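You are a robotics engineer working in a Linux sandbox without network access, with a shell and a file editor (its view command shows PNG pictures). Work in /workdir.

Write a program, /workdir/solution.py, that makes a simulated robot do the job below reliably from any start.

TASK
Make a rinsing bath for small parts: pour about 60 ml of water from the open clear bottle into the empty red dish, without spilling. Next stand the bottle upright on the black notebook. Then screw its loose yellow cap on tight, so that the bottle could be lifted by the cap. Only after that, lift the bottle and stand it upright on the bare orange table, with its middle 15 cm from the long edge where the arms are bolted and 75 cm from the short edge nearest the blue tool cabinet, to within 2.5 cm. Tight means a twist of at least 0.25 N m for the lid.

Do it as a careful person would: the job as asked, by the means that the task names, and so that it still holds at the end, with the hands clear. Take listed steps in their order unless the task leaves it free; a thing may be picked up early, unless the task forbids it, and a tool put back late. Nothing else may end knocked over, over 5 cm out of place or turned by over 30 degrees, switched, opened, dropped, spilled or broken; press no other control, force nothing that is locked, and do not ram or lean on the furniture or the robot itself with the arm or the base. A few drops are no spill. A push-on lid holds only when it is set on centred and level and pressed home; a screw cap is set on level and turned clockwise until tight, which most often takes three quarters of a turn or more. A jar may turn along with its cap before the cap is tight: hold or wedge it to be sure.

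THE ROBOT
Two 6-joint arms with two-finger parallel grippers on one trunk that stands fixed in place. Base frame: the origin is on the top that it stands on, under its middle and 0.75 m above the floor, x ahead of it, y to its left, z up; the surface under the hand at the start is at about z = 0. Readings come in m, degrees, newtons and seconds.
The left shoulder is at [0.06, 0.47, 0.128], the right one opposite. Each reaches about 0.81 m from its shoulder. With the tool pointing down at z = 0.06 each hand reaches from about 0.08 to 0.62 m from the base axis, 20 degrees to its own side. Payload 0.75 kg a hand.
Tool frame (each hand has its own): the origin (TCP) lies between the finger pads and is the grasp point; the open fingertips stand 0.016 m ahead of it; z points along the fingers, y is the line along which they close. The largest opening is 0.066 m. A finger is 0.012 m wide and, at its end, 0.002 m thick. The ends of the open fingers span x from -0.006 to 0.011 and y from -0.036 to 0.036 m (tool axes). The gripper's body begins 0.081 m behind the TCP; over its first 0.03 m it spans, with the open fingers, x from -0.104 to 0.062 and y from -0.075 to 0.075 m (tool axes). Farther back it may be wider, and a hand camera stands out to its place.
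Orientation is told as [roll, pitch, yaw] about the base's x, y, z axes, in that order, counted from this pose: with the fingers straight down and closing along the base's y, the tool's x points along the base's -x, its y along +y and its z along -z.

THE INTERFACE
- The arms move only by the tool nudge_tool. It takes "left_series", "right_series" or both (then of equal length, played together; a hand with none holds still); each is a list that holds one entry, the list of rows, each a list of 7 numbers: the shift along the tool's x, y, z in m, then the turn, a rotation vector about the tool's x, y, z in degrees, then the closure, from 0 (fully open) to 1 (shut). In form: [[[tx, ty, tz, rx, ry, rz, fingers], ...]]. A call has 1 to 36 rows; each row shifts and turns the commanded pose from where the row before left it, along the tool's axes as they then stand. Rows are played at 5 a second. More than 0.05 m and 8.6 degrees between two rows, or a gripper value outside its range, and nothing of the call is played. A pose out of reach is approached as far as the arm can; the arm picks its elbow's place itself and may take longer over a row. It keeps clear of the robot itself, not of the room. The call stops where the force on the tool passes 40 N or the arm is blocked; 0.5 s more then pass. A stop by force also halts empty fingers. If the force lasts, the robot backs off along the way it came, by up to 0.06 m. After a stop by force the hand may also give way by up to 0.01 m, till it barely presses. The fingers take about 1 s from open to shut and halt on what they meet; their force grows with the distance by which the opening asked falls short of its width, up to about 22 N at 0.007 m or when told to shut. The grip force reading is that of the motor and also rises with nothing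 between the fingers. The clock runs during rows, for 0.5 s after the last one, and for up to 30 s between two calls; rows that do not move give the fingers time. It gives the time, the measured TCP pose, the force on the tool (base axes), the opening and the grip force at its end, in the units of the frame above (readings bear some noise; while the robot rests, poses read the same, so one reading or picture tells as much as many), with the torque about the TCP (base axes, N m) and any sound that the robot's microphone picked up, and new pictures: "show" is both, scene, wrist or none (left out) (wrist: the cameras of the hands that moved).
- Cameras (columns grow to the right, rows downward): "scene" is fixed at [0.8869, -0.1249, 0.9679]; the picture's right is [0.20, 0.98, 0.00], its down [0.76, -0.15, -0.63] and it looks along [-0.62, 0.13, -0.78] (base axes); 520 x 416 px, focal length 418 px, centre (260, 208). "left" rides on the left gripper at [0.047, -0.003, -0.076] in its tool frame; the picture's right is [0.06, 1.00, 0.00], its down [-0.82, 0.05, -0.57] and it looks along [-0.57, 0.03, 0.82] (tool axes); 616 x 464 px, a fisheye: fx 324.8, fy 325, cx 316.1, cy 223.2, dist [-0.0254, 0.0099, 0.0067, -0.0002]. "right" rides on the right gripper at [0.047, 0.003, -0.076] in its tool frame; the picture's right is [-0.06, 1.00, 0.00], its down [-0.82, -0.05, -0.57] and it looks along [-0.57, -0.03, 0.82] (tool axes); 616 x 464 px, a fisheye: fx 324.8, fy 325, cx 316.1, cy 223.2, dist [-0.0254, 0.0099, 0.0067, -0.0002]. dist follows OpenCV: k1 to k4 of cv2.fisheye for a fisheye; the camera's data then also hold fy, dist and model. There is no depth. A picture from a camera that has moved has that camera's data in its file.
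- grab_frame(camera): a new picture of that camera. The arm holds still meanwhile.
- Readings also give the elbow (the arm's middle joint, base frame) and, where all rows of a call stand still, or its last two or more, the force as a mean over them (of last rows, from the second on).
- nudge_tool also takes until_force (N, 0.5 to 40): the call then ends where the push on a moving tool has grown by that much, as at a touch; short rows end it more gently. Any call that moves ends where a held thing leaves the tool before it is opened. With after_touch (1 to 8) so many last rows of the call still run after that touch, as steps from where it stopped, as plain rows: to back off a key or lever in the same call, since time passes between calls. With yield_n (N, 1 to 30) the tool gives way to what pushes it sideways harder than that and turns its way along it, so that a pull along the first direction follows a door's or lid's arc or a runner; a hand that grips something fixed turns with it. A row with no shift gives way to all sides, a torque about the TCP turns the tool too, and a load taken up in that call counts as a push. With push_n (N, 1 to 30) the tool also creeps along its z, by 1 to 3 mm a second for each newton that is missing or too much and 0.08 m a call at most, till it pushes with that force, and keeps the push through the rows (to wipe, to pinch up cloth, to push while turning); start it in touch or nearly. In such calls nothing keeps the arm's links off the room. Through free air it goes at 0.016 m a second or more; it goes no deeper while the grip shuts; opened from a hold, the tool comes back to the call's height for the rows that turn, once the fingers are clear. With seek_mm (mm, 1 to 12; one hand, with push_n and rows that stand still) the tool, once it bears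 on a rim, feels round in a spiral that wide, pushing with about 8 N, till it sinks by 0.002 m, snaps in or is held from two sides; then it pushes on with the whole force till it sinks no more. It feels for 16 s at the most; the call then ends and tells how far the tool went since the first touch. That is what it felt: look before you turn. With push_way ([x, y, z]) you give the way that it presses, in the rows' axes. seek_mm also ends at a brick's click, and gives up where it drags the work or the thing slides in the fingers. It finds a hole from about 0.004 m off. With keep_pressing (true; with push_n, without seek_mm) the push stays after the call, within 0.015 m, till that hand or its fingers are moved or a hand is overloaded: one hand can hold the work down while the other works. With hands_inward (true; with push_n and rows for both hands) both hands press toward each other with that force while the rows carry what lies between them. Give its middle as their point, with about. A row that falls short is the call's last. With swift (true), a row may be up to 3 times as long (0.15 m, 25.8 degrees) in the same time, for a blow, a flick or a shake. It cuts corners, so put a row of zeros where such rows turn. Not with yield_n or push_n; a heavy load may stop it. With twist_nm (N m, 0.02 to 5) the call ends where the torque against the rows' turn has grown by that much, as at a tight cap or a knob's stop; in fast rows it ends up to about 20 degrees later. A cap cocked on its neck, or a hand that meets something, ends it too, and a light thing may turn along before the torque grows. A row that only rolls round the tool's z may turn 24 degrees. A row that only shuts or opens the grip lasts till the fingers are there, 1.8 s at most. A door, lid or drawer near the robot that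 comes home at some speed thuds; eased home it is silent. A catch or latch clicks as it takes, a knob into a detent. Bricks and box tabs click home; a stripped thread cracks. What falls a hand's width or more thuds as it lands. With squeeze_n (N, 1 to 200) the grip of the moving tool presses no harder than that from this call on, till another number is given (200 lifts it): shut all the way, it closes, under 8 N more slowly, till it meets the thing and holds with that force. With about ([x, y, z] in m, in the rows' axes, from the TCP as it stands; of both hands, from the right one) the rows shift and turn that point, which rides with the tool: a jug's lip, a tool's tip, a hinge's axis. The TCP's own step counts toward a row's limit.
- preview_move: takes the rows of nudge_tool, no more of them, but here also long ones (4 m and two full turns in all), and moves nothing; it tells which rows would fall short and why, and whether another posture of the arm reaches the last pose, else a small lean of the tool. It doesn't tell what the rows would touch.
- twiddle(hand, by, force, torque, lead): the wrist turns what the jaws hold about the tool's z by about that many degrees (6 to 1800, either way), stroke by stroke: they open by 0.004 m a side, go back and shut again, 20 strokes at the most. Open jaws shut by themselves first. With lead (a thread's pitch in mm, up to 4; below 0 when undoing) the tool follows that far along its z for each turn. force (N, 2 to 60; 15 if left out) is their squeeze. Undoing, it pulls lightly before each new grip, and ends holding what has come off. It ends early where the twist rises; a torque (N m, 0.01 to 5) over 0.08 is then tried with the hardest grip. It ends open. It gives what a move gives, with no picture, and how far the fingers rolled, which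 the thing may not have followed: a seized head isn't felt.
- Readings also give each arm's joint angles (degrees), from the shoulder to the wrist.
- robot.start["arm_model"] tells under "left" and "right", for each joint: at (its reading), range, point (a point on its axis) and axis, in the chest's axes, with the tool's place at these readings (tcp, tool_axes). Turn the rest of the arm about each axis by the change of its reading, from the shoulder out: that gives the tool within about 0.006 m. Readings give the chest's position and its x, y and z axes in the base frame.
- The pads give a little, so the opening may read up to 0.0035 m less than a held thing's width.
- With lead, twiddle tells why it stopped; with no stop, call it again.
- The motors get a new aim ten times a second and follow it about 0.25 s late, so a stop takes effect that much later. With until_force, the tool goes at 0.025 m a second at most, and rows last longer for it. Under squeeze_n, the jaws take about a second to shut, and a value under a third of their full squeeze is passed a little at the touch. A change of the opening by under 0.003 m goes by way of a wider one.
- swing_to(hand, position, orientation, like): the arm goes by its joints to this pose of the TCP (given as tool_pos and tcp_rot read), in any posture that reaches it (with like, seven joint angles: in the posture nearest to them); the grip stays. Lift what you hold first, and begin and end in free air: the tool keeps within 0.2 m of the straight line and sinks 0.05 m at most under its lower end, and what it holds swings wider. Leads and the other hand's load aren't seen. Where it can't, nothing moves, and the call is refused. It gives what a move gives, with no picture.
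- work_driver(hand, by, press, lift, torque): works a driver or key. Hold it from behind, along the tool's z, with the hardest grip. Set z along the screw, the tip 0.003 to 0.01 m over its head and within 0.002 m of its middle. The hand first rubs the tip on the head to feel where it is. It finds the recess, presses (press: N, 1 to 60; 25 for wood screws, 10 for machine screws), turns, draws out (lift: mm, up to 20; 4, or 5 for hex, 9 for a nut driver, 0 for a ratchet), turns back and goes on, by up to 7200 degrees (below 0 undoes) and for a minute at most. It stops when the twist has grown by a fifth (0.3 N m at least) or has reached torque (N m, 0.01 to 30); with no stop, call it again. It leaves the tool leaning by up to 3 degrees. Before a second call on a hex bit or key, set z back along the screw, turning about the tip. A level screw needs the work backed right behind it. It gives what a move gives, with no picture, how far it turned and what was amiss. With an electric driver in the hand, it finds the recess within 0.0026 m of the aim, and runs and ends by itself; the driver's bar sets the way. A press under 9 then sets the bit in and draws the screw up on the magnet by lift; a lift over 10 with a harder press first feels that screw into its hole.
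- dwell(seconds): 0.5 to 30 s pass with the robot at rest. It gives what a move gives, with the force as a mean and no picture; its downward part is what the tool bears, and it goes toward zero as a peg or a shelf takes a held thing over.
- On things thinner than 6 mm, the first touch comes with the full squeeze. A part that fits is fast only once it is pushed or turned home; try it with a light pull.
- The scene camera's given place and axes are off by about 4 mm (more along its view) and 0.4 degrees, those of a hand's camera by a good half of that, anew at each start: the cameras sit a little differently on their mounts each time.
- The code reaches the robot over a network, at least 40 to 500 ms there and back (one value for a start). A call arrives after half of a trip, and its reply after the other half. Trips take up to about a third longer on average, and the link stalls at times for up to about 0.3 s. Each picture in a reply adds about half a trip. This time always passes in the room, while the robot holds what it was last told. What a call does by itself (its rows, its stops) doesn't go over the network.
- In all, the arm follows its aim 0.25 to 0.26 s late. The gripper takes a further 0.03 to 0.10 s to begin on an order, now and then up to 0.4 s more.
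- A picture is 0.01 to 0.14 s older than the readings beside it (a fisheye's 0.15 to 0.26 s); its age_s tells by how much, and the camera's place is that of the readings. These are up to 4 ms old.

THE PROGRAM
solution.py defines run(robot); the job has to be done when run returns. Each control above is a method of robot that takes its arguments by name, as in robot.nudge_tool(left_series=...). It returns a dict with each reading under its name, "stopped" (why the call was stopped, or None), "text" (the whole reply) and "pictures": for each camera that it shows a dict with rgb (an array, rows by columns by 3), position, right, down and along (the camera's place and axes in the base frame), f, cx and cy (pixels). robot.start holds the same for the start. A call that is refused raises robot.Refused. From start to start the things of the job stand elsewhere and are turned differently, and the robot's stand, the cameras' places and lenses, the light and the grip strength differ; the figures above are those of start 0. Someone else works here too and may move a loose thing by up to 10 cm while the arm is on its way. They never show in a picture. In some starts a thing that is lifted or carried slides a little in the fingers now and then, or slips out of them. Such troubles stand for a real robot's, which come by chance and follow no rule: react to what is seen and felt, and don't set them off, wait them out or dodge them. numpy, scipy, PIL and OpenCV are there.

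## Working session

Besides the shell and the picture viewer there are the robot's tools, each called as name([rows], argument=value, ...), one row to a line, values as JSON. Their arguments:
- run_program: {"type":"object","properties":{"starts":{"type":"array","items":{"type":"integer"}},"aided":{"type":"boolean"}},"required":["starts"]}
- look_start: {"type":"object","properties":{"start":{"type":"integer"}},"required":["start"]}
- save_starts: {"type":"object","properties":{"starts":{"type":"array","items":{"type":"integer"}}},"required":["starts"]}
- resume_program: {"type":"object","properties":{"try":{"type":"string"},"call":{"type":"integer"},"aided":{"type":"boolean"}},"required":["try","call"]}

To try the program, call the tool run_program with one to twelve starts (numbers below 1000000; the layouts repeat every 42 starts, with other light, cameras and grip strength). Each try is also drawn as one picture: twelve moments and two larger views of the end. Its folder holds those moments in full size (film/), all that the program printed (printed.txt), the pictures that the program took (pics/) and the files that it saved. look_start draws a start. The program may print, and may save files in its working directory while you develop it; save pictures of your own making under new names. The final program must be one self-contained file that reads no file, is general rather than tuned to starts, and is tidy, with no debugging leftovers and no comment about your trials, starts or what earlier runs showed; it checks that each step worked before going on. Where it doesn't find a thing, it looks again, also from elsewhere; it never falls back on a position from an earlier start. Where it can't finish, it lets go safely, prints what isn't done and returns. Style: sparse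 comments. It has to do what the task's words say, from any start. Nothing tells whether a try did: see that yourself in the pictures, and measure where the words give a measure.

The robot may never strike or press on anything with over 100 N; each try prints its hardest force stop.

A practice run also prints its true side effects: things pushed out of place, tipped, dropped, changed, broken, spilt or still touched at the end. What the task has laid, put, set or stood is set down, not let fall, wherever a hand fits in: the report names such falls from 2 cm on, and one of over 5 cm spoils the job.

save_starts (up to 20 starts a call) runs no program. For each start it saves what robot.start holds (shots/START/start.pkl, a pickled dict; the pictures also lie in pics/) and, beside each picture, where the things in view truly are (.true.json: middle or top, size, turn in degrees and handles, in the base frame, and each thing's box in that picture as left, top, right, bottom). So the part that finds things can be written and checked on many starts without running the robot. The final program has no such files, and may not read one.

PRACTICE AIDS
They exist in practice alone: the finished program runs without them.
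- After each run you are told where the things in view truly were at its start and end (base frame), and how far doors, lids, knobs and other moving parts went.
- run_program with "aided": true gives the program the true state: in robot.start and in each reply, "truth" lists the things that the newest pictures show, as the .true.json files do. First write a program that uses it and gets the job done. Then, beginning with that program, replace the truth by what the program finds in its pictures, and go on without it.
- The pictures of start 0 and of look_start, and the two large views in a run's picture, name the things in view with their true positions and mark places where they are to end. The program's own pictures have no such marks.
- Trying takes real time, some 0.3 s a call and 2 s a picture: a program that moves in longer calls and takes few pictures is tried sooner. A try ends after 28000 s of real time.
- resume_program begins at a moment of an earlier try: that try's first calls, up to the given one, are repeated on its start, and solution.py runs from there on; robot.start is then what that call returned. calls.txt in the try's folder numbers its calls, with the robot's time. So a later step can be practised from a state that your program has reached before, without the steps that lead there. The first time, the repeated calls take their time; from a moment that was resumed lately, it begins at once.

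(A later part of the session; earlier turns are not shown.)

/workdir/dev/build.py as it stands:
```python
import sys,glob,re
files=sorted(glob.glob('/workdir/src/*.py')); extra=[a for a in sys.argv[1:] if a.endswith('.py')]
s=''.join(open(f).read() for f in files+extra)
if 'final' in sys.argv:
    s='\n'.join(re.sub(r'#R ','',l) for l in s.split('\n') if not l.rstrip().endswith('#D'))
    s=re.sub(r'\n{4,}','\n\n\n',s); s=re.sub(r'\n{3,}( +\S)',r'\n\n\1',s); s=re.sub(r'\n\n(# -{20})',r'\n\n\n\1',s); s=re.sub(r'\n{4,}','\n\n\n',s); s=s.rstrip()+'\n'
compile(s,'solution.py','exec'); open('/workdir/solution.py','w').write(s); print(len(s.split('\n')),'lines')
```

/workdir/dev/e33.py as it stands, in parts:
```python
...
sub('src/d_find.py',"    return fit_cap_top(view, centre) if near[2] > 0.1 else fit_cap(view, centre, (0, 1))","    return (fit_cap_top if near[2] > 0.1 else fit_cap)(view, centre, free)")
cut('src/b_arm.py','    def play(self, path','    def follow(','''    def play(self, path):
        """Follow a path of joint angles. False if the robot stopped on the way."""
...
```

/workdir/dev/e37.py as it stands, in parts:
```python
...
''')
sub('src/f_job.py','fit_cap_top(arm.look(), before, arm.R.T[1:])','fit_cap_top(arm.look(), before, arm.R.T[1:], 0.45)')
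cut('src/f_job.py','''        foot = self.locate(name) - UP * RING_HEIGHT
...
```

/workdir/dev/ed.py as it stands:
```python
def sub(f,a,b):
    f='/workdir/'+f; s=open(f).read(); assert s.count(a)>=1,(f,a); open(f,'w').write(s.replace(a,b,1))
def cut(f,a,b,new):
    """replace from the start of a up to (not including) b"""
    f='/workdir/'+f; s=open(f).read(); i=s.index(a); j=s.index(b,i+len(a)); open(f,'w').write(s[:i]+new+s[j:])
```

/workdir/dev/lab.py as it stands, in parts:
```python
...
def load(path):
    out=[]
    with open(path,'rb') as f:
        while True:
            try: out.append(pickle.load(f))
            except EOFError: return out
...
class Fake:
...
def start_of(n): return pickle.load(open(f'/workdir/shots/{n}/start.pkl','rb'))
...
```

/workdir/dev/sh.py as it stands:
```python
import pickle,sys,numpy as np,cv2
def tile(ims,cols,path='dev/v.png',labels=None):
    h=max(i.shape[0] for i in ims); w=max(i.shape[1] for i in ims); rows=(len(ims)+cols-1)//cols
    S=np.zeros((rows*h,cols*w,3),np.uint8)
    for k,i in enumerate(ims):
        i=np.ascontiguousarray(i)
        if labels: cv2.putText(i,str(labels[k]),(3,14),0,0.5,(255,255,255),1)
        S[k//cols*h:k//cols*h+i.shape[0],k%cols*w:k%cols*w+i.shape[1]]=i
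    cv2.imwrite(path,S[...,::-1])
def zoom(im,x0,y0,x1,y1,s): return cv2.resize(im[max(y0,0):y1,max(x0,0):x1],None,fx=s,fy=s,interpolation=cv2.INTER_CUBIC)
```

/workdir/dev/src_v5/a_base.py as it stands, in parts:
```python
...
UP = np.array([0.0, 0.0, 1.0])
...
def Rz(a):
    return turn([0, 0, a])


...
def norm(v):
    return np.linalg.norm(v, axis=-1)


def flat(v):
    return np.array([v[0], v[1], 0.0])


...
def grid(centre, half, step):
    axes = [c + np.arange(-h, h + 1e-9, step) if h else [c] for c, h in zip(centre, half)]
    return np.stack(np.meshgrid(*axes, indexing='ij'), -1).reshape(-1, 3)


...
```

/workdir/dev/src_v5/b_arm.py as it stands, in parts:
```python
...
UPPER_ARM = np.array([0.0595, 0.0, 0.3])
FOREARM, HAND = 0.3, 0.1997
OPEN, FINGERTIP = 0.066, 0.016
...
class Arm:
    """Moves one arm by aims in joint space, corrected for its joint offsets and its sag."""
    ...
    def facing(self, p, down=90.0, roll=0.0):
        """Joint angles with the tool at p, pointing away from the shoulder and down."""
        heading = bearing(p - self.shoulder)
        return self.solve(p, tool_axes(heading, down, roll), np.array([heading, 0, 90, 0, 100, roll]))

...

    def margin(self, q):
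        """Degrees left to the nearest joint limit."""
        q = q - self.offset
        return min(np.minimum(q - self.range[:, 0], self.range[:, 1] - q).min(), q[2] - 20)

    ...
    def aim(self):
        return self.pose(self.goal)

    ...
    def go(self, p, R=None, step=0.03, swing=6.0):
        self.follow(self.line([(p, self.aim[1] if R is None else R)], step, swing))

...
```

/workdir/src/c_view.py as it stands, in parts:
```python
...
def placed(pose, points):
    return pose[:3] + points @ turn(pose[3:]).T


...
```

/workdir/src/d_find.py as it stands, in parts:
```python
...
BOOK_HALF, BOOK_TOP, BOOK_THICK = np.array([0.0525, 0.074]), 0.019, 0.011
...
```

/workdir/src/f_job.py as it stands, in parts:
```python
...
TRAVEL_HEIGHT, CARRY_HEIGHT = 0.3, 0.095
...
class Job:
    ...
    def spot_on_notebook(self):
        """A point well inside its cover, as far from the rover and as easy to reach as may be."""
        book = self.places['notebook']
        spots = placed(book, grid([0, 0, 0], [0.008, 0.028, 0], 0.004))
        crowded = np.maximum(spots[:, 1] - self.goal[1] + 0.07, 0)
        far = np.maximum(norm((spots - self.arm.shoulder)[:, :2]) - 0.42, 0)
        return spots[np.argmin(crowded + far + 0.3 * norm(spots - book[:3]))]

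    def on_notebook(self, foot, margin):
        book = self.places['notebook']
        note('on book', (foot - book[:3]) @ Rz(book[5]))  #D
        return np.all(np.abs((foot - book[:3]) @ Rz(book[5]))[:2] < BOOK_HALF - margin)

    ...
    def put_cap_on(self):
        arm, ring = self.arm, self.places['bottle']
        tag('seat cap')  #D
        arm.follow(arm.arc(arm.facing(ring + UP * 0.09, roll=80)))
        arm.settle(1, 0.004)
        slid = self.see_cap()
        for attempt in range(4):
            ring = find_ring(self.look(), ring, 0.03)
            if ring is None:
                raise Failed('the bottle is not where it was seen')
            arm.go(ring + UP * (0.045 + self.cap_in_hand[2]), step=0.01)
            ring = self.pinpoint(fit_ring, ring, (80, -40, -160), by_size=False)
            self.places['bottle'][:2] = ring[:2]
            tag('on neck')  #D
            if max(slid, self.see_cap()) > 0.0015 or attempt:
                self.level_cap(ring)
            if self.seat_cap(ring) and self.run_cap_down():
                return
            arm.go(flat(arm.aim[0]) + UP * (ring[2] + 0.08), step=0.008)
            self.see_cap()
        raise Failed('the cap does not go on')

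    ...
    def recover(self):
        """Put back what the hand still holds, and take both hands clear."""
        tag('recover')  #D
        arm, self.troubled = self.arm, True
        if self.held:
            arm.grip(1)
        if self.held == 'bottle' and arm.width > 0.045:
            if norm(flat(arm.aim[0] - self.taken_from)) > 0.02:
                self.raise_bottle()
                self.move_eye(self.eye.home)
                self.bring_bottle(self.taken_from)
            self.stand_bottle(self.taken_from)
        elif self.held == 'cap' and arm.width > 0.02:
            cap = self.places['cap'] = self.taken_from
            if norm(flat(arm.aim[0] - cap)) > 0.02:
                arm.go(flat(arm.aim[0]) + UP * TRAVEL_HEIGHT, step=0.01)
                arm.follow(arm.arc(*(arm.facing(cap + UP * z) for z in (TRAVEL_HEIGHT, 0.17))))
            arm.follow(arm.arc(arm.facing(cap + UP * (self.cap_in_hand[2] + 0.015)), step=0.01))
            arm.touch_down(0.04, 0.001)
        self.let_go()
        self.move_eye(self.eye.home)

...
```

```bash
cd /workdir && cat > dev/e38.py <<'E'
from ed import *
sub('src/b_arm.py','''    def margin(self, q):''','''    def capped(self, p, z):
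        """The point at a height, or as high as the upright tool reaches there."""
        reach = np.sqrt(max(WRIST_REACH ** 2 - norm(flat(p - self.shoulder)) ** 2, 0)) + self.shoulder[2] - HAND
        return flat(p) + UP * np.clip(reach, z - 0.025, z)

    def margin(self, q):'''.replace('capped','over'))
sub('src/b_arm.py','FOREARM, HAND = 0.3, 0.1997','FOREARM, HAND, WRIST_REACH = 0.3, 0.1997, 0.598')
f='src/f_job.py'
sub(f,'arm.facing(ring + UP * 0.09, roll=80)','arm.facing(arm.over(ring, ring[2] + 0.09), roll=80)')
sub(f,'arm.go(flat(arm.aim[0]) + UP * (ring[2] + 0.08), step=0.008)','arm.go(arm.over(arm.aim[0], ring[2] + 0.085), step=0.008)')
sub(f,'''                arm.go(flat(arm.aim[0]) + UP * TRAVEL_HEIGHT, step=0.01)
                arm.follow''','''                arm.go(arm.over(arm.aim[0], TRAVEL_HEIGHT), step=0.01)
                arm.follow''')
cut(f,'''        spots = placed(book, grid''','''    def on_notebook''','''        spots = placed(book, grid([0, 0, 0], [0.012, 0.032, 0], 0.004))
        crowded = np.maximum(spots[:, 1] - self.goal[1] + 0.07, 0)
        radius = norm((spots - self.arm.shoulder)[:, :2])
        far = np.maximum(radius - 0.42, 0) + 3 * np.maximum(radius - 0.45, 0)
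        edge = np.maximum(0.044 - (BOOK_HALF - np.abs((spots - book[:3]) @ Rz(book[5]))[:, :2]).min(1), 0)
        return spots[np.argmin(crowded + far + 2 * edge + 0.3 * norm(spots - book[:3]))]

''')
E
python dev/e38.py; cat > dev/a27.py <<'E'
from lab import *
import json
arm=Arm(Fake(start_of(0)),'right')
class J: pass
first={}
for d in sorted(glob.glob('runs/03[0389]*')+glob.glob('runs/04*')):
    n=int(d.split('start')[1])
    try: L=load(d+'/log.pkl')
    except Exception: continue
    T={}
    for e in L[::-1]: T.update({t['name']:t for t in e['truth'] or []})
    if 'notebook' not in T: continue
    S={}
    for f in glob.glob(f'shots/{n%42}/pics/*.true.json'):
        x=json.load(open(f)); x=x if isinstance(x,list) else x.get('things',x)
        S.update({t['name']:t for t in x})
    mv=[(k,(np.array(T[k]['centre'])-S[k]['centre']).round(3)) for k in ('water bottle','lid','notebook','red parts dish') if k in S and k in T and norm(np.array(T[k]['centre'])-S[k]['centre'])>0.005]
    if mv: print(d,mv)
    if n%42 in first: continue
    first[n%42]=1
    j=J(); j.arm=arm; j.goal=np.array(T['table front strip']['top'])+[0.01,-0.4,0]; b=T['notebook']
    j.places={'notebook':np.r_[b['centre'][:2],0.019,0,0,b['yaw']]}
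    s=Job.spot_on_notebook(j); r=norm((s-arm.shoulder)[:2])
    if r>0.435: print(n%42,'r',round(norm((j.places['notebook'][:3]-arm.shoulder)[:2]),3),round(r,3),'y',round(s[1]-j.goal[1],3),((s-j.places['notebook'][:3])@Rz(b['yaw'])).round(3),arm.over(s,0.3125)[2].round(3))
print(sorted(set(range(42))-set(first)))
E
python dev/a27.py
```

```text
5 r 0.456 0.45 y -0.012 [0.008 0.004 0.   ] 0.312
[1, 4, 7, 16, 28, 33, 37]
```

```bash
cd /workdir && for r in 042_start101 042_start107 042_start128 041_start39; do echo $r; grep -B9 "FAILED the bottle has slid" runs/$r/notes.txt | grep -E "pic|hold|^  \. " | sed -E "s/ \('lid'.*//; s/ e \[.* F / F /; s/ Tz.* w / w /; s/p \[ *[-0-9.]+ +[-0-9.]+ +/z [/" | cut -c1-100; done
```

```text
042_start101
  . 1 r t 77.5 z [0.0838] F [6.2, 5.9, 1.2] w 0.0662 0.1 
  . 1 r t 79.2 z [0.0835] F [3.7, 3.3, 2.5] w 0.0592 23.9 
  pic 14 right ('bottle', [0.134, -0.122, 0.107], -20.0, 0)
  . 6 r t 81.8 z [0.1012] F [0.6, -2.5, -15.3] w 0.0592 23.5 
  pic 15 right ('bottle', [0.13, -0.125, 0.124], -20.0, 3)
    hold 0.95 height 86.0 depth 0.0 pitch 20.0
  . 7 r t 85.0 z [0.1645] F [-0.2, 1.6, -13.0] w 0.0595 23.9 
  pic 16 right ('bottle', [0.127, -0.12, 0.144], -14.0, 3)
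    hold 0.31 height 125.0 depth 0.0 pitch 32.0
042_start107
  . 11 r t 81.4 z [0.0867] F [1.7, 2.4, 5.2] w 0.0658 0.0 
  . 1 r t 83.2 z [0.0863] F [0.0, -0.8, 7.1] w 0.0599 32.6 
  pic 14 right ('bottle', [0.079, -0.112, 0.107], -24.0, 0)
  . 6 r t 85.9 z [0.101 ] F [-1.8, -0.6, -13.5] w 0.0599 32.2 
  pic 15 right ('bottle', [0.078, -0.114, 0.121], -24.0, 3)
    hold 0.94 height 86.0 depth 0.0 pitch 20.0
  . 7 r t 89.2 z [0.1649] F [-1.3, 0.9, -14.1] w 0.0586 31.9 
  pic 16 right ('bottle', [0.081, -0.115, 0.153], -29.0, 5)
    hold 0.38 height 117.0 depth -4.0 pitch 24.0
  . 11 r t 159.2 z [0.085 ] F [0.1, 1.1, 4.6] w 0.0663 0.0 
  . 1 r t 161.0 z [0.0847] F [2.7, 2.9, 3.7] w 0.0596 32.6 
  pic 25 right ('bottle', [0.087, -0.129, 0.107], 2.0, 0)
  . 6 r t 163.7 z [0.1014] F [0.1, -2.1, -14.3] w 0.0596 32.4 
  pic 26 right ('bottle', [0.085, -0.132, 0.124], 3.0, 2)
    hold 0.91 height 86.0 depth 0.0 pitch 20.0
  . 7 r t 167.1 z [0.1654] F [-1.0, 1.2, -13.1] w 0.059 32.9 
  pic 27 right ('bottle', [0.085, -0.131, 0.145], -8.0, 1)
    hold 0.35 height 130.0 depth 0.0 pitch 21.0
042_start128
  . 1 r t 469.2 z [0.1044] F [-1.0, 0.6, 6.2] w 0.0657 0.1 
  . 1 r t 470.8 z [0.1045] F [-1.5, 0.5, 6.1] w 0.0585 31.8 
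  pic 68 right ('bottle', [0.409, -0.358, 0.126], -75.0, 0)
  . 6 r t 473.0 z [0.1214] F [-0.4, 0.7, -13.1] w 0.0585 32.1 
  pic 69 right ('bottle', [0.408, -0.357, 0.142], -75.0, 3)
    hold 0.95 height 86.0 depth 0.0 pitch 20.0
  . 7 r t 476.5 z [0.1871] F [1.1, 1.3, -10.9] w 0.0456 31.4 
  pic 70 right ('bottle', [0.413, -0.347, 0.127], -77.0, 3)
    hold 0.2 height 85.5 depth 0.0 pitch 57.0
  . 11 r t 511.7 z [0.1038] F [0.4, -1.6, 4.9] w 0.066 0.0 
  . 1 r t 513.3 z [0.1034] F [0.0, -3.0, 4.3] w 0.0586 32.1 
  pic 76 right ('bottle', [0.413, -0.349, 0.125], -78.0, 0)
  . 6 r t 515.5 z [0.1186] F [1.2, -0.7, -14.2] w 0.0586 32.3 
  pic 77 right ('bottle', [0.41, -0.348, 0.14], -77.0, 2)
    hold 0.94 height 86.0 depth 0.0 pitch 20.0
  . 7 r t 519.0 z [0.1828] F [2.7, 0.0, -13.3] w 0.0523 32.9 
  pic 78 right ('bottle', [0.413, -0.344, 0.133], -77.0, 2)
    hold 0.19 height 80.5 depth 0.0 pitch 71.0
041_start39
  . 10 r t 466.8 z [0.1758] F [2.0, -2.7, 7.0] w 0.066 0.1 
  . 1 r t 467.7 z [0.1677] F [3.5, -1.2, 5.0] w 0.066 0.1 
  . 11 r t 470.6 z [0.1045] F [4.7, -1.7, 4.9] w 0.066 0.1 
  . 1 r t 471.6 z [0.104 ] F [3.3, 0.1, 5.7] w 0.066 0.1 
  . 1 r t 473.2 z [0.1042] F [0.2, -2.2, 4.4] w 0.0592 30.6 
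  pic 66 right ('bottle', [0.483, -0.399, 0.125], 73.0, 0)
  . 6 r t 476.1 z [0.1173] F [-4.1, 1.1, -3.6] w 0.0588 31.1 
  pic 67 right ('bottle', [0.478, -0.399, 0.127], 72.0, 3)
    hold 0.85 height 99.5 depth 0.0 pitch 20.0
```

```bash
cd /workdir && cat > dev/p6.py <<'E'
from lab import *
n=0
for d in sorted(glob.glob('runs/0[1-4]*')):
    try: L=load(d+'/log.pkl')
    except Exception: continue
    first={}; out={}
    for i,e in enumerate(L):
        for t in e.get('truth') or []:
            k=t['name']; c=t.get('centre')
            if c is None or k in ('water bottle','lid'): continue
            first.setdefault(k,np.array(c))
            if norm(first[k]-c)>0.008 and k not in out and 'screw' not in k: out[k]=(i,e.get('tag'),(c-first[k]).round(3))
    n+=bool(first)
    if out: print(d[5:],out)
print(n)
E
python dev/p6.py; python dev/build.py
```

```text
1396 linesTraceback (most recent call last):
  File "/workdir/dev/p6.py", line 8, in <module>
    for t in e.get('truth') or []:
             ^^^^^
AttributeError: 'list' object has no attribute 'get'
```

```bash
cd /workdir && sed -i "s/^    first={}; out={}/    first={}; out={}; L=[e for e in L if isinstance(e,dict)]/" dev/p6.py && python dev/p6.py
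```

```text
023_start5 {'red parts dish': (15, 'pour', array([-0.004, -0.111, -0.001]))}
84
```

run_program(starts=[5,131,1,4,7,16,28,33,37,2], aided=true)

```text
start 5: the program ran to its end; ended at 589 s after 329 calls; force stops 0; side effects: none; picture: runs/043_start5/film.png
truly, at the start (base frame, m): water bottle middle [0.119, -0.184, 0.107], turned -64.0 degrees; red parts dish middle [0.274, -0.418, 0.023], turned 15.0 degrees; notebook middle [0.461, -0.253, 0.013], turned -130.0 degrees; table front strip top [0.04, 0.15, 0.0], turned -90.0 degrees; front port wheel middle [0.455, 0.376, 0.144], turned to -0.0 degrees (shut 0.0, open 360.0); mouse cord middle [0.387, 0.45, 0.006]; pliers middle [0.289, -0.678, 0.008], turned -10.0 degrees; mouse scroll wheel middle [0.365, 0.244, 0.025], turned to 0.0 degrees (shut 0.0, open 360.0); pendant reverse key middle [0.306, 0.741, 0.033], slid to -0.0 (shut 0.0, open 0.002); small cutting mat middle [0.49, -0.276, 0.005], turned -89.0 degrees; computer mouse middle [0.357, 0.213, 0.019], turned -106.0 degrees; pendant power knob middle [0.259, 0.764, 0.037], turned to 0.0 degrees (shut 0.0, open 90.0); rear port wheel middle [0.404, -0.09, 0.178], turned to -0.0 degrees (shut 0.0, open 360.0); pendant spin key middle [0.302, 0.77, 0.033], slid to -0.0 (shut 0.0, open 0.002); marker pen middle [0.27, -0.755, 0.009], turned -6.0 degrees; radio pendant middle [0.327, 0.774, 0.015], turned -82.0 degrees
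truly, at the end (base frame, m): water bottle middle [0.057, -0.256, 0.107], turned -147.0 degrees; red parts dish middle [0.274, -0.418, 0.023], turned 15.0 degrees; notebook middle [0.461, -0.253, 0.013], turned -130.0 degrees; table front strip top [0.04, 0.15, 0.0], turned -90.0 degrees; front port wheel middle [0.455, 0.376, 0.144], turned to -0.0 degrees (shut 0.0, open 360.0); mouse cord middle [0.387, 0.45, 0.006]; lid middle [0.057, -0.256, 0.21], turned 89.0 degrees; mouse scroll wheel middle [0.365, 0.244, 0.025], turned to 0.0 degrees (shut 0.0, open 360.0); pliers middle [0.289, -0.678, 0.008], turned -10.0 degrees; small cutting mat middle [0.49, -0.276, 0.005], turned -89.0 degrees; rear port wheel middle [0.404, -0.09, 0.178], turned to -0.0 degrees (shut 0.0, open 360.0); computer mouse middle [0.357, 0.213, 0.019], turned -106.0 degrees; marker pen middle [0.27, -0.755, 0.009], turned -6.0 degrees
truly, parts that move: front port wheel turns from 0 (shut) to 360 (open) degrees: -0 at the start, -0 to -0 on the way, -0 at the end; mouse scroll wheel turns from 0 (shut) to 360 (open) degrees: 0 at the start, 0 to 0 on the way, 0 at the end; pendant reverse key slides from 0 (shut) to 2 (open) mm: -0 at the start, -0 to -0 on the way, -0 at the end; pendant power knob turns from 0 (shut) to 90 (open) degrees: 0 at the start, 0 to 0 on the way, 0 at the end; rear port wheel turns from 0 (shut) to 360 (open) degrees: -0 at the start, -0 to -0 on the way, -0 at the end; pendant spin key slides from 0 (shut) to 2 (open) mm: -0 at the start, -0 to -0 on the way, -0 at the end; pendant forward key slides from 0 (shut) to 2 (open) mm: -0 at the start, -0 to -0 on the way, -0 at the end; drill chuck turns from 0 (shut) to 360 (open) degrees: -0 at the start, -0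 to -0 on the way, -0 at the end
ok 59 -18 0.335

start 131: the program ran to its end; ended at 482 s after 369 calls; force stops 2, the hardest at 40 N; side effects: none; picture: runs/043_start131/film.png
truly, at the start (base frame, m): water bottle middle [0.119, -0.184, 0.107], turned -64.0 degrees; red parts dish middle [0.274, -0.418, 0.023], turned 15.0 degrees; notebook middle [0.461, -0.253, 0.013], turned -130.0 degrees; table front strip top [0.04, 0.15, 0.0], turned -90.0 degrees; front port wheel middle [0.455, 0.376, 0.144], turned to -0.0 degrees (shut 0.0, open 360.0); mouse cord middle [0.387, 0.45, 0.006]; small cutting mat middle [0.49, -0.276, 0.005], turned -89.0 degrees; rear port wheel middle [0.404, -0.09, 0.178], turned to -0.0 degrees (shut 0.0, open 360.0); mouse scroll wheel middle [0.365, 0.244, 0.025], turned to 0.0 degrees (shut 0.0, open 360.0); green wire spool middle [0.572, 0.375, 0.056], turned -90.0 degrees; pendant reverse key middle [0.306, 0.741, 0.033], slid to -0.0 (shut 0.0, open 0.002); pliers middle [0.289, -0.678, 0.008], turned -10.0 degrees; computer mouse middle [0.357, 0.213, 0.019], turned -106.0 degrees; pendant power knob middle [0.259, 0.764, 0.037], turned to 0.0 degrees (shut 0.0, open 90.0); pendant spin key middle [0.302, 0.77, 0.033], slid to -0.0 (shut 0.0, open 0.002); radio pendant middle [0.327, 0.774, 0.015], turned -82.0 degrees
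truly, at the end (base frame, m): water bottle middle [0.055, -0.248, 0.107], turned -144.0 degrees; red parts dish middle [0.274, -0.418, 0.023], turned 15.0 degrees; notebook middle [0.461, -0.253, 0.013], turned -130.0 degrees; table front strip top [0.04, 0.15, 0.0], turned -90.0 degrees; front port wheel middle [0.455, 0.376, 0.144], turned to -0.0 degrees (shut 0.0, open 360.0); mouse cord middle [0.387, 0.45, 0.006]; rear port wheel middle [0.404, -0.09, 0.178], turned to -0.0 degrees (shut 0.0, open 360.0); lid middle [0.055, -0.248, 0.21], turned 91.0 degrees; small cutting mat middle [0.49, -0.276, 0.005], turned -89.0 degrees; mouse scroll wheel middle [0.365, 0.244, 0.025], turned to 0.0 degrees (shut 0.0, open 360.0); green wire spool middle [0.572, 0.375, 0.056], turned -90.0 degrees; computer mouse middle [0.357, 0.213, 0.019], turned -106.0 degrees; pliers middle [0.289, -0.678, 0.008], turned -10.0 degrees; short cross screwdriver middle [0.696, -0.527, 0.017], turned -3.0 degrees; medium flat screwdriver middle [0.709, -0.557, 0.017], turned -3.0 degrees; large cutting mat middle [0.625, -0.259, 0.002], turned -89.0 degrees
truly, parts that move: front port wheel turns from 0 (shut) to 360 (open) degrees: -0 at the start, -0 to -0 on the way, -0 at the end; rear port wheel turns from 0 (shut) to 360 (open) degrees: -0 at the start, -0 to -0 on the way, -0 at the end; mouse scroll wheel turns from 0 (shut) to 360 (open) degrees: 0 at the start, 0 to 0 on the way, 0 at the end; pendant reverse key slides from 0 (shut) to 2 (open) mm: -0 at the start, -0 to -0 on the way, -0 at the end; pendant power knob turns from 0 (shut) to 90 (open) degrees: 0 at the start, 0 to 0 on the way, 0 at the end; pendant spin key slides from 0 (shut) to 2 (open) mm: -0 at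 the start, -0 to -0 on the way, -0 at the end; pendant forward key slides from 0 (shut) to 2 (open) mm: -0 at the start, -0 to -0 on the way, -0 at the end; red stop button slides from 0 (shut) to 6 (open) mm: 0 at the start, 0 to 0 on the way, 0 at the end
ok 60 20 0.32

start 1: the program ran to its end; ended at 578 s after 362 calls; force stops 0; side effects: none; picture: runs/043_start1/film.png
truly, at the start (base frame, m): water bottle middle [0.051, -0.126, 0.107], turned 157.0 degrees; red parts dish middle [0.252, -0.379, 0.023], turned -157.0 degrees; notebook middle [0.308, -0.24, 0.013], turned 180.0 degrees; table front strip top [-0.01, 0.2, 0.0], turned -90.0 degrees; front port wheel middle [0.405, 0.426, 0.144], turned to -0.0 degrees (shut 0.0, open 360.0); mouse cord middle [0.337, 0.5, 0.006]; mouse scroll wheel middle [0.316, 0.294, 0.025], turned to 0.0 degrees (shut 0.0, open 360.0); computer mouse middle [0.307, 0.263, 0.019], turned -106.0 degrees; short cross screwdriver middle [0.646, -0.477, 0.017], turned -3.0 degrees; pliers middle [0.239, -0.628, 0.008], turned -10.0 degrees; medium flat screwdriver middle [0.659, -0.507, 0.017], turned -3.0 degrees; small cutting mat middle [0.44, -0.226, 0.005], turned -89.0 degrees; battery pack middle [0.42, -0.72, 0.024], turned -80.0 degrees; marker pen middle [0.22, -0.705, 0.009], turned -6.0 degrees; rear port wheel middle [0.354, -0.04, 0.178], turned to -0.0 degrees (shut 0.0, open 360.0); spool half middle [0.481, 0.235, 0.015], turned -90.0 degrees
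truly, at the end (base frame, m): water bottle middle [0.006, -0.201, 0.107], turned 53.0 degrees; red parts dish middle [0.252, -0.379, 0.023], turned -157.0 degrees; notebook middle [0.308, -0.239, 0.013], turned 179.0 degrees; table front strip top [-0.01, 0.2, 0.0], turned -90.0 degrees; front port wheel middle [0.405, 0.426, 0.144], turned to -0.0 degrees (shut 0.0, open 360.0); mouse cord middle [0.337, 0.5, 0.006]; green wire spool middle [0.522, 0.425, 0.056], turned -90.0 degrees; computer mouse middle [0.307, 0.263, 0.019], turned -106.0 degrees; small cutting mat middle [0.44, -0.226, 0.005], turned -89.0 degrees; short cross screwdriver middle [0.646, -0.477, 0.017], turned -3.0 degrees; pliers middle [0.239, -0.628, 0.008], turned -10.0 degrees; medium flat screwdriver middle [0.659, -0.507, 0.017], turned -3.0 degrees; rear port wheel middle [0.354, -0.04, 0.178], turned to -0.0 degrees (shut 0.0, open 360.0); battery pack middle [0.42, -0.72, 0.024], turned -80.0 degrees; spool half middle [0.481, 0.235, 0.015], turned -90.0 degrees; marker pen middle [0.22, -0.705, 0.009], turned -6.0 degrees
truly, parts that move: front port wheel turns from 0 (shut) to 360 (open) degrees: -0 at the start, -0 to -0 on the way, -0 at the end; mouse scroll wheel turns from 0 (shut) to 360 (open) degrees: 0 at the start, 0 to 0 on the way, 0 at the end; rear port wheel turns from 0 (shut) to 360 (open) degrees: -0 at the start, -0 to -0 on the way, -0 at the end; pendant reverse key slides from 0 (shut) to 2 (open) mm: -0 at the start, -0 to -0 on the way, -0 at the end; red stop button slides from 0 (shut) to 6 (open) mm: 0 at the start, 0 to 0 on the way, 0 at the end
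ok 57 -18 0.35

start 4: the program ran to its end; ended at 494 s after 311 calls; force stops 0; side effects: none; picture: runs/043_start4/film.png
truly, at the start (base frame, m): water bottle middle [0.105, -0.22, 0.107], turned -74.0 degrees; red parts dish middle [0.246, -0.307, 0.023], turned -92.0 degrees; notebook middle [0.388, -0.263, 0.013], turned 11.0 degrees; table front strip top [0.04, 0.15, 0.0], turned -90.0 degrees; front port wheel middle [0.455, 0.376, 0.144], turned to -0.0 degrees (shut 0.0, open 360.0); mouse cord middle [0.387, 0.45, 0.006]; rear port wheel middle [0.404, -0.09, 0.178], turned to -0.0 degrees (shut 0.0, open 360.0); mouse scroll wheel middle [0.365, 0.244, 0.025], turned to 0.0 degrees (shut 0.0, open 360.0); green wire spool middle [0.572, 0.375, 0.056], turned -90.0 degrees; pendant reverse key middle [0.306, 0.741, 0.033], slid to -0.0 (shut 0.0, open 0.002); computer mouse middle [0.357, 0.213, 0.019], turned -106.0 degrees; pendant power knob middle [0.259, 0.764, 0.037], turned to 0.0 degrees (shut 0.0, open 90.0); pendant spin key middle [0.302, 0.77, 0.033], slid to -0.0 (shut 0.0, open 0.002); lid middle [0.08, -0.3, 0.007], turned -90.0 degrees; radio pendant middle [0.327, 0.774, 0.015], turned -82.0 degrees; small cutting mat middle [0.49, -0.276, 0.005], turned -89.0 degrees
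truly, at the end (base frame, m): water bottle middle [0.057, -0.246, 0.107], turned -158.0 degrees; red parts dish middle [0.246, -0.307, 0.023], turned -92.0 degrees; notebook middle [0.389, -0.262, 0.013], turned 11.0 degrees; table front strip top [0.04, 0.15, 0.0], turned -90.0 degrees; front port wheel middle [0.455, 0.376, 0.144], turned to -0.0 degrees (shut 0.0, open 360.0); lid middle [0.057, -0.246, 0.21], turned 90.0 degrees; mouse cord middle [0.387, 0.45, 0.006]; rear port wheel middle [0.404, -0.09, 0.178], turned to -0.0 degrees (shut 0.0, open 360.0); green wire spool middle [0.572, 0.375, 0.056], turned -90.0 degrees; computer mouse middle [0.357, 0.213, 0.019], turned -106.0 degrees; small cutting mat middle [0.49, -0.276, 0.005], turned -89.0 degrees
truly, parts that move: front port wheel turns from 0 (shut) to 360 (open) degrees: -0 at the start, -0 to -0 on the way, -0 at the end; rear port wheel turns from 0 (shut) to 360 (open) degrees: -0 at the start, -0 to -0 on the way, -0 at the end; mouse scroll wheel turns from 0 (shut) to 360 (open) degrees: 0 at the start, 0 to 0 on the way, 0 at the end; pendant reverse key slides from 0 (shut) to 2 (open) mm: -0 at the start, -0 to -0 on the way, -0 at the end; pendant power knob turns from 0 (shut) to 90 (open) degrees: 0 at the start, 0 to 0 on the way, 0 at the end; pendant spin key slides from 0 (shut) to 2 (open) mm: -0 at the start, -0 to -0 on the way, -0 at the end; pendant forward key slides from 0 (shut) to 2 (open) mm: -0 at the start, -0 to -0 on the way, -0 at the end; battery isolator knob turns from 0 (shut) to 90 (open) degrees: 90 at the start, 90 to 90 on the way, 90 at the end
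ok 57 -18 0.36

start 7: the program ran to its end; ended at 442 s after 315 calls; force stops 0; side effects: none; picture: runs/043_start7/film.png
truly, at the start (base frame, m): water bottle middle [0.083, -0.105, 0.107], turned 88.0 degrees; red parts dish middle [0.26, -0.427, 0.023], turned -56.0 degrees; notebook middle [0.46, -0.406, 0.013], turned -50.0 degrees; table front strip top [0.04, 0.15, 0.0], turned -90.0 degrees; front port wheel middle [0.455, 0.376, 0.144], turned to -0.0 degrees (shut 0.0, open 360.0); mouse cord middle [0.387, 0.45, 0.006]; pliers middle [0.289, -0.678, 0.008], turned -10.0 degrees; mouse scroll wheel middle [0.365, 0.244, 0.025], turned to 0.0 degrees (shut 0.0, open 360.0); green wire spool middle [0.572, 0.375, 0.056], turned -90.0 degrees; pendant reverse key middle [0.306, 0.741, 0.033], slid to -0.0 (shut 0.0, open 0.002); computer mouse middle [0.357, 0.213, 0.019], turned -106.0 degrees; small cutting mat middle [0.49, -0.276, 0.005], turned -89.0 degrees; pendant power knob middle [0.259, 0.764, 0.037], turned to 0.0 degrees (shut 0.0, open 90.0); marker pen middle [0.27, -0.755, 0.009], turned -6.0 degrees; rear port wheel middle [0.404, -0.09, 0.178], turned to -0.0 degrees (shut 0.0, open 360.0); pendant spin key middle [0.302, 0.77, 0.033], slid to -0.0 (shut 0.0, open 0.002)
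truly, at the end (base frame, m): water bottle middle [0.059, -0.256, 0.107], turned -2.0 degrees; red parts dish middle [0.261, -0.427, 0.023], turned -56.0 degrees; notebook middle [0.461, -0.406, 0.013], turned -51.0 degrees; table front strip top [0.04, 0.15, 0.0], turned -90.0 degrees; front port wheel middle [0.455, 0.376, 0.144], turned to -0.0 degrees (shut 0.0, open 360.0); mouse cord middle [0.387, 0.45, 0.006]; lid middle [0.059, -0.256, 0.21], turned 85.0 degrees; pliers middle [0.289, -0.678, 0.008], turned -10.0 degrees; green wire spool middle [0.572, 0.375, 0.056], turned -90.0 degrees; small cutting mat middle [0.49, -0.276, 0.005], turned -89.0 degrees; computer mouse middle [0.357, 0.213, 0.019], turned -106.0 degrees; rear port wheel middle [0.404, -0.09, 0.178], turned to -0.0 degrees (shut 0.0, open 360.0); marker pen middle [0.27, -0.755, 0.009], turned -6.0 degrees; battery pack middle [0.47, -0.77, 0.024], turned -80.0 degrees
truly, parts that move: front port wheel turns from 0 (shut) to 360 (open) degrees: -0 at the start, -0 to -0 on the way, -0 at the end; mouse scroll wheel turns from 0 (shut) to 360 (open) degrees: 0 at the start, 0 to 0 on the way, 0 at the end; pendant reverse key slides from 0 (shut) to 2 (open) mm: -0 at the start, -0 to -0 on the way, -0 at the end; pendant power knob turns from 0 (shut) to 90 (open) degrees: 0 at the start, 0 to 0 on the way, 0 at the end; rear port wheel turns from 0 (shut) to 360 (open) degrees: -0 at the start, -0 to -0 on the way, -0 at the end; pendant spin key slides from 0 (shut) to 2 (open) mm: -0 at the start, -0 to -0 on the way, -0 at the end; pendant forward key slides from 0 (shut) to 2 (open) mm: -0 at the start, -0 to -0 on the way, -0 at the end; drill chuck turns from 0 (shut) to 360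 (open) degrees: -0 at the start, -0 to -0 on the way, -0 at the end
ok 61 -18 0.35

start 16: the program ran to its end; ended at 478 s after 347 calls; force stops 0; side effects: none; picture: runs/043_start16/film.png
truly, at the start (base frame, m): water bottle middle [0.112, -0.069, 0.107], turned 135.0 degrees; red parts dish middle [0.23, -0.357, 0.023], turned -90.0 degrees; notebook middle [0.483, -0.304, 0.013], turned 147.0 degrees; table front strip top [0.04, 0.15, 0.0], turned -90.0 degrees; front port wheel middle [0.455, 0.376, 0.144], turned to -0.0 degrees (shut 0.0, open 360.0); rear port wheel middle [0.404, -0.09, 0.178], turned to -0.0 degrees (shut 0.0, open 360.0); mouse cord middle [0.387, 0.45, 0.006]; lid middle [0.08, -0.3, 0.007], turned -90.0 degrees; mouse scroll wheel middle [0.365, 0.244, 0.025], turned to 0.0 degrees (shut 0.0, open 360.0); small cutting mat middle [0.49, -0.276, 0.005], turned -89.0 degrees; green wire spool middle [0.572, 0.375, 0.056], turned -90.0 degrees; pendant reverse key middle [0.306, 0.741, 0.033], slid to -0.0 (shut 0.0, open 0.002); computer mouse middle [0.357, 0.213, 0.019], turned -106.0 degrees; pendant power knob middle [0.258, 0.764, 0.037], turned to 0.0 degrees (shut 0.0, open 90.0); pendant spin key middle [0.302, 0.77, 0.033], slid to -0.0 (shut 0.0, open 0.002); radio pendant middle [0.327, 0.774, 0.015], turned -82.0 degrees
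truly, at the end (base frame, m): water bottle middle [0.043, -0.259, 0.107], turned 74.0 degrees; red parts dish middle [0.23, -0.357, 0.023], turned -90.0 degrees; notebook middle [0.483, -0.304, 0.013], turned 147.0 degrees; table front strip top [0.04, 0.15, 0.0], turned -90.0 degrees; front port wheel middle [0.455, 0.376, 0.144], turned to -0.0 degrees (shut 0.0, open 360.0); lid middle [0.043, -0.259, 0.21], turned 103.0 degrees; rear port wheel middle [0.404, -0.09, 0.178], turned to -0.0 degrees (shut 0.0, open 360.0); mouse cord middle [0.387, 0.45, 0.006]; small cutting mat middle [0.49, -0.276, 0.005], turned -89.0 degrees; green wire spool middle [0.572, 0.375, 0.056], turned -90.0 degrees; computer mouse middle [0.357, 0.213, 0.019], turned -106.0 degrees
truly, parts that move: front port wheel turns from 0 (shut) to 360 (open) degrees: -0 at the start, -0 to -0 on the way, -0 at the end; rear port wheel turns from 0 (shut) to 360 (open) degrees: -0 at the start, -0 to -0 on the way, -0 at the end; mouse scroll wheel turns from 0 (shut) to 360 (open) degrees: 0 at the start, 0 to 0 on the way, 0 at the end; pendant reverse key slides from 0 (shut) to 2 (open) mm: -0 at the start, -0 to -0 on the way, -0 at the end; pendant power knob turns from 0 (shut) to 90 (open) degrees: 0 at the start, 0 to 0 on the way, 0 at the end; pendant spin key slides from 0 (shut) to 2 (open) mm: -0 at the start, -0 to -0 on the way, -0 at the end; pendant forward key slides from 0 (shut) to 2 (open) mm: -0 at the start, -0 to -0 on the way, -0 at the end; drill chuck turns from 0 (shut) to 360 (open) degrees: -0 at the start, -0 to -0 on the way, -0 at the end
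ok 58 -18 0.365

start 28: the program ran to its end; ended at 554 s after 334 calls; force stops 0; side effects: none; picture: runs/043_start28/film.png
truly, at the start (base frame, m): water bottle middle [0.003, -0.165, 0.107], turned -86.0 degrees; red parts dish middle [0.18, -0.308, 0.023], turned -90.0 degrees; notebook middle [0.385, -0.196, 0.013], turned -149.0 degrees; table front strip top [-0.01, 0.2, 0.0], turned -90.0 degrees; front port wheel middle [0.405, 0.426, 0.144], turned to -0.0 degrees (shut 0.0, open 360.0); mouse cord middle [0.337, 0.5, 0.006]; mouse scroll wheel middle [0.316, 0.294, 0.025], turned to 0.0 degrees (shut 0.0, open 360.0); computer mouse middle [0.307, 0.263, 0.019], turned -106.0 degrees; small cutting mat middle [0.44, -0.226, 0.005], turned -89.0 degrees; rear port wheel middle [0.354, -0.04, 0.178], turned to -0.0 degrees (shut 0.0, open 360.0); pliers middle [0.239, -0.628, 0.008], turned -10.0 degrees; short cross screwdriver middle [0.646, -0.477, 0.017], turned -3.0 degrees; medium flat screwdriver middle [0.659, -0.507, 0.017], turned -3.0 degrees; pendant reverse key middle [0.256, 0.791, 0.033], slid to -0.0 (shut 0.0, open 0.002); spool half middle [0.481, 0.235, 0.015], turned -90.0 degrees; large cutting mat middle [0.575, -0.209, 0.002], turned -89.0 degrees
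truly, at the end (base frame, m): water bottle middle [0.003, -0.204, 0.107], turned -161.0 degrees; red parts dish middle [0.18, -0.307, 0.023], turned -90.0 degrees; notebook middle [0.385, -0.195, 0.013], turned -150.0 degrees; table front strip top [-0.01, 0.2, 0.0], turned -90.0 degrees; front port wheel middle [0.405, 0.426, 0.144], turned to -0.0 degrees (shut 0.0, open 360.0); mouse cord middle [0.337, 0.5, 0.006]; computer mouse middle [0.307, 0.263, 0.019], turned -106.0 degrees; small cutting mat middle [0.44, -0.226, 0.005], turned -89.0 degrees; rear port wheel middle [0.354, -0.04, 0.178], turned to -0.0 degrees (shut 0.0, open 360.0); pliers middle [0.239, -0.628, 0.008], turned -10.0 degrees; short cross screwdriver middle [0.646, -0.477, 0.017], turned -3.0 degrees; lid middle [0.003, -0.204, 0.21], turned 89.0 degrees; medium flat screwdriver middle [0.659, -0.507, 0.017], turned -3.0 degrees; spool half middle [0.481, 0.235, 0.015], turned -90.0 degrees; large cutting mat middle [0.575, -0.209, 0.002], turned -89.0 degrees; pendant reverse key middle [0.256, 0.791, 0.033], slid to -0.0 (shut 0.0, open 0.002)
truly, parts that move: front port wheel turns from 0 (shut) to 360 (open) degrees: -0 at the start, -0 to -0 on the way, -0 at the end; mouse scroll wheel turns from 0 (shut) to 360 (open) degrees: 0 at the start, 0 to 0 on the way, 0 at the end; rear port wheel turns from 0 (shut) to 360 (open) degrees: -0 at the start, -0 to -0 on the way, -0 at the end; pendant reverse key slides from 0 (shut) to 2 (open) mm: -0 at the start, -0 to -0 on the way, -0 at the end; red stop button slides from 0 (shut) to 6 (open) mm: 0 at the start, 0 to 0 on the way, 0 at the end; battery isolator knob turns from 0 (shut) to 90 (open) degrees: 90 at the start, 90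 to 90 on the way, 90 at the end
ok 65 -18 0.42

start 33: the program ran to its end; ended at 512 s after 301 calls; force stops 0; side effects: none; picture: runs/043_start33/film.png
truly, at the start (base frame, m): water bottle middle [0.138, -0.159, 0.107], turned 76.0 degrees; red parts dish middle [0.281, -0.278, 0.023], turned -96.0 degrees; notebook middle [0.467, -0.273, 0.013], turned -59.0 degrees; table front strip top [0.04, 0.15, 0.0], turned -90.0 degrees; front port wheel middle [0.455, 0.376, 0.144], turned to -0.0 degrees (shut 0.0, open 360.0); rear port wheel middle [0.404, -0.09, 0.178], turned to -0.0 degrees (shut 0.0, open 360.0); mouse cord middle [0.387, 0.45, 0.006]; lid middle [0.08, -0.3, 0.007], turned -90.0 degrees; mouse scroll wheel middle [0.365, 0.244, 0.025], turned to 0.0 degrees (shut 0.0, open 360.0); small cutting mat middle [0.49, -0.276, 0.005], turned -89.0 degrees; pendant reverse key middle [0.306, 0.741, 0.033], slid to -0.0 (shut 0.0, open 0.002); computer mouse middle [0.357, 0.213, 0.019], turned -106.0 degrees; pendant power knob middle [0.258, 0.764, 0.037], turned to 0.0 degrees (shut 0.0, open 90.0); pendant spin key middle [0.302, 0.77, 0.033], slid to -0.0 (shut 0.0, open 0.002); radio pendant middle [0.327, 0.774, 0.015], turned -82.0 degrees; pendant forward key middle [0.298, 0.8, 0.033], slid to -0.0 (shut 0.0, open 0.002)
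truly, at the end (base frame, m): water bottle middle [0.05, -0.26, 0.107], turned 6.0 degrees; red parts dish middle [0.281, -0.278, 0.023], turned -96.0 degrees; notebook middle [0.468, -0.272, 0.013], turned -59.0 degrees; table front strip top [0.04, 0.15, 0.0], turned -90.0 degrees; lid middle [0.05, -0.26, 0.21], turned 100.0 degrees; front port wheel middle [0.455, 0.376, 0.144], turned to -0.0 degrees (shut 0.0, open 360.0); rear port wheel middle [0.404, -0.09, 0.178], turned to -0.0 degrees (shut 0.0, open 360.0); mouse cord middle [0.387, 0.45, 0.006]; small cutting mat middle [0.49, -0.276, 0.005], turned -89.0 degrees; computer mouse middle [0.357, 0.213, 0.019], turned -106.0 degrees
truly, parts that move: front port wheel turns from 0 (shut) to 360 (open) degrees: -0 at the start, -0 to -0 on the way, -0 at the end; rear port wheel turns from 0 (shut) to 360 (open) degrees: -0 at the start, -0 to -0 on the way, -0 at the end; mouse scroll wheel turns from 0 (shut) to 360 (open) degrees: 0 at the start, 0 to 0 on the way, 0 at the end; pendant reverse key slides from 0 (shut) to 2 (open) mm: -0 at the start, -0 to -0 on the way, -0 at the end; pendant power knob turns from 0 (shut) to 90 (open) degrees: 0 at the start, 0 to 0 on the way, 0 at the end; pendant spin key slides from 0 (shut) to 2 (open) mm: -0 at the start, -0 to -0 on the way, -0 at the end; pendant forward key slides from 0 (shut) to 2 (open) mm: -0 at the start, -0 to -0 on the way, -0 at the end; battery isolator knob turns from 0 (shut) to 90 (open) degrees: 90 at the start, 90 to 90 on the way, 90 at the end
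ok 65 -18 0.365

start 37: the program ran to its end; ended at 489 s after 316 calls; force stops 0; side effects: none; picture: runs/043_start37/film.png
truly, at the start (base frame, m): water bottle middle [0.04, -0.223, 0.107], turned -105.0 degrees; red parts dish middle [0.259, -0.261, 0.023], turned -8.0 degrees; notebook middle [0.466, -0.318, 0.013], turned -149.0 degrees; table front strip top [0.04, 0.15, 0.0], turned -90.0 degrees; front port wheel middle [0.455, 0.376, 0.144], turned to -0.0 degrees (shut 0.0, open 360.0); rear port wheel middle [0.404, -0.09, 0.178], turned to -0.0 degrees (shut 0.0, open 360.0); mouse cord middle [0.387, 0.45, 0.006]; mouse scroll wheel middle [0.365, 0.244, 0.025], turned to 0.0 degrees (shut 0.0, open 360.0); green wire spool middle [0.572, 0.375, 0.056], turned -90.0 degrees; pendant reverse key middle [0.306, 0.741, 0.033], slid to -0.0 (shut 0.0, open 0.002); computer mouse middle [0.357, 0.213, 0.019], turned -106.0 degrees; lid middle [0.08, -0.3, 0.007], turned -90.0 degrees; pendant power knob middle [0.259, 0.764, 0.037], turned to 0.0 degrees (shut 0.0, open 90.0); pendant spin key middle [0.302, 0.77, 0.033], slid to -0.0 (shut 0.0, open 0.002); small cutting mat middle [0.49, -0.276, 0.005], turned -89.0 degrees; radio pendant middle [0.327, 0.774, 0.015], turned -82.0 degrees
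truly, at the end (base frame, m): water bottle middle [0.051, -0.257, 0.107], turned 156.0 degrees; red parts dish middle [0.259, -0.261, 0.023], turned -8.0 degrees; notebook middle [0.467, -0.318, 0.013], turned -150.0 degrees; table front strip top [0.04, 0.15, 0.0], turned -90.0 degrees; front port wheel middle [0.455, 0.376, 0.144], turned to -0.0 degrees (shut 0.0, open 360.0); lid middle [0.051, -0.257, 0.21], turned 94.0 degrees; rear port wheel middle [0.404, -0.09, 0.178], turned to -0.0 degrees (shut 0.0, open 360.0); mouse cord middle [0.387, 0.45, 0.006]; pendant reverse key middle [0.306, 0.741, 0.033], slid to -0.0 (shut 0.0, open 0.002); computer mouse middle [0.357, 0.213, 0.019], turned -106.0 degrees; small cutting mat middle [0.49, -0.276, 0.005], turned -89.0 degrees; radio pendant middle [0.327, 0.774, 0.015], turned -82.0 degrees
truly, parts that move: front port wheel turns from 0 (shut) to 360 (open) degrees: -0 at the start, -0 to -0 on the way, -0 at the end; rear port wheel turns from 0 (shut) to 360 (open) degrees: -0 at the start, -0 to -0 on the way, -0 at the end; mouse scroll wheel turns from 0 (shut) to 360 (open) degrees: 0 at the start, 0 to 0 on the way, 0 at the end; pendant reverse key slides from 0 (shut) to 2 (open) mm: -0 at the start, -0 to -0 on the way, -0 at the end; pendant power knob turns from 0 (shut) to 90 (open) degrees: 0 at the start, 0 to 0 on the way, 0 at the end; pendant spin key slides from 0 (shut) to 2 (open) mm: -0 at the start, -0 to -0 on the way, -0 at the end; pendant forward key slides from 0 (shut) to 2 (open) mm: -0 at the start, -0 to -0 on the way, -0 at the end; battery isolator knob turns from 0 (shut) to 90 (open) degrees: 90 at the start, 90 to 90 on the way, 90 at the end
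ok 59 -18 0.335

start 2: the program ran to its end; ended at 484 s after 352 calls; force stops 0; side effects: none; picture: runs/043_start2/film.png
truly, at the start (base frame, m): water bottle middle [0.059, -0.169, 0.107], turned 93.0 degrees; red parts dish middle [0.23, -0.308, 0.023], turned -90.0 degrees; notebook middle [0.399, -0.361, 0.013], turned 7.0 degrees; table front strip top [0.04, 0.2, 0.0], turned -90.0 degrees; front port wheel middle [0.455, 0.426, 0.144], turned to -0.0 degrees (shut 0.0, open 360.0); mouse cord middle [0.387, 0.5, 0.006]; mouse scroll wheel middle [0.366, 0.294, 0.025], turned to 0.0 degrees (shut 0.0, open 360.0); computer mouse middle [0.357, 0.263, 0.019], turned -106.0 degrees; pliers middle [0.289, -0.628, 0.008], turned -10.0 degrees; small cutting mat middle [0.49, -0.226, 0.005], turned -89.0 degrees; rear port wheel middle [0.404, -0.04, 0.178], turned to -0.0 degrees (shut 0.0, open 360.0); marker pen middle [0.27, -0.705, 0.009], turned -6.0 degrees; lid middle [0.08, -0.25, 0.007], turned -90.0 degrees; pendant reverse key middle [0.306, 0.791, 0.033], slid to -0.0 (shut 0.0, open 0.002)
truly, at the end (base frame, m): water bottle middle [0.048, -0.198, 0.107], turned -34.0 degrees; red parts dish middle [0.23, -0.307, 0.023], turned -90.0 degrees; notebook middle [0.4, -0.36, 0.013], turned 6.0 degrees; table front strip top [0.04, 0.2, 0.0], turned -90.0 degrees; front port wheel middle [0.455, 0.426, 0.144], turned to -0.0 degrees (shut 0.0, open 360.0); mouse cord middle [0.387, 0.5, 0.006]; lid middle [0.048, -0.198, 0.21], turned 53.0 degrees; mouse scroll wheel middle [0.366, 0.294, 0.025], turned to 0.0 degrees (shut 0.0, open 360.0); computer mouse middle [0.357, 0.263, 0.019], turned -106.0 degrees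; rear port wheel middle [0.404, -0.04, 0.178], turned to -0.0 degrees (shut 0.0, open 360.0); small cutting mat middle [0.49, -0.226, 0.005], turned -89.0 degrees; pliers middle [0.289, -0.628, 0.008], turned -10.0 degrees; marker pen middle [0.27, -0.705, 0.009], turned -6.0 degrees
truly, parts that move: front port wheel turns from 0 (shut) to 360 (open) degrees: -0 at the start, -0 to -0 on the way, -0 at the end; mouse scroll wheel turns from 0 (shut) to 360 (open) degrees: 0 at the start, 0 to 0 on the way, 0 at the end; rear port wheel turns from 0 (shut) to 360 (open) degrees: -0 at the start, -0 to -0 on the way, -0 at the end; pendant reverse key slides from 0 (shut) to 2 (open) mm: -0 at the start, -0 to -0 on the way, -0 at the end
ok 56 20 0.395
```

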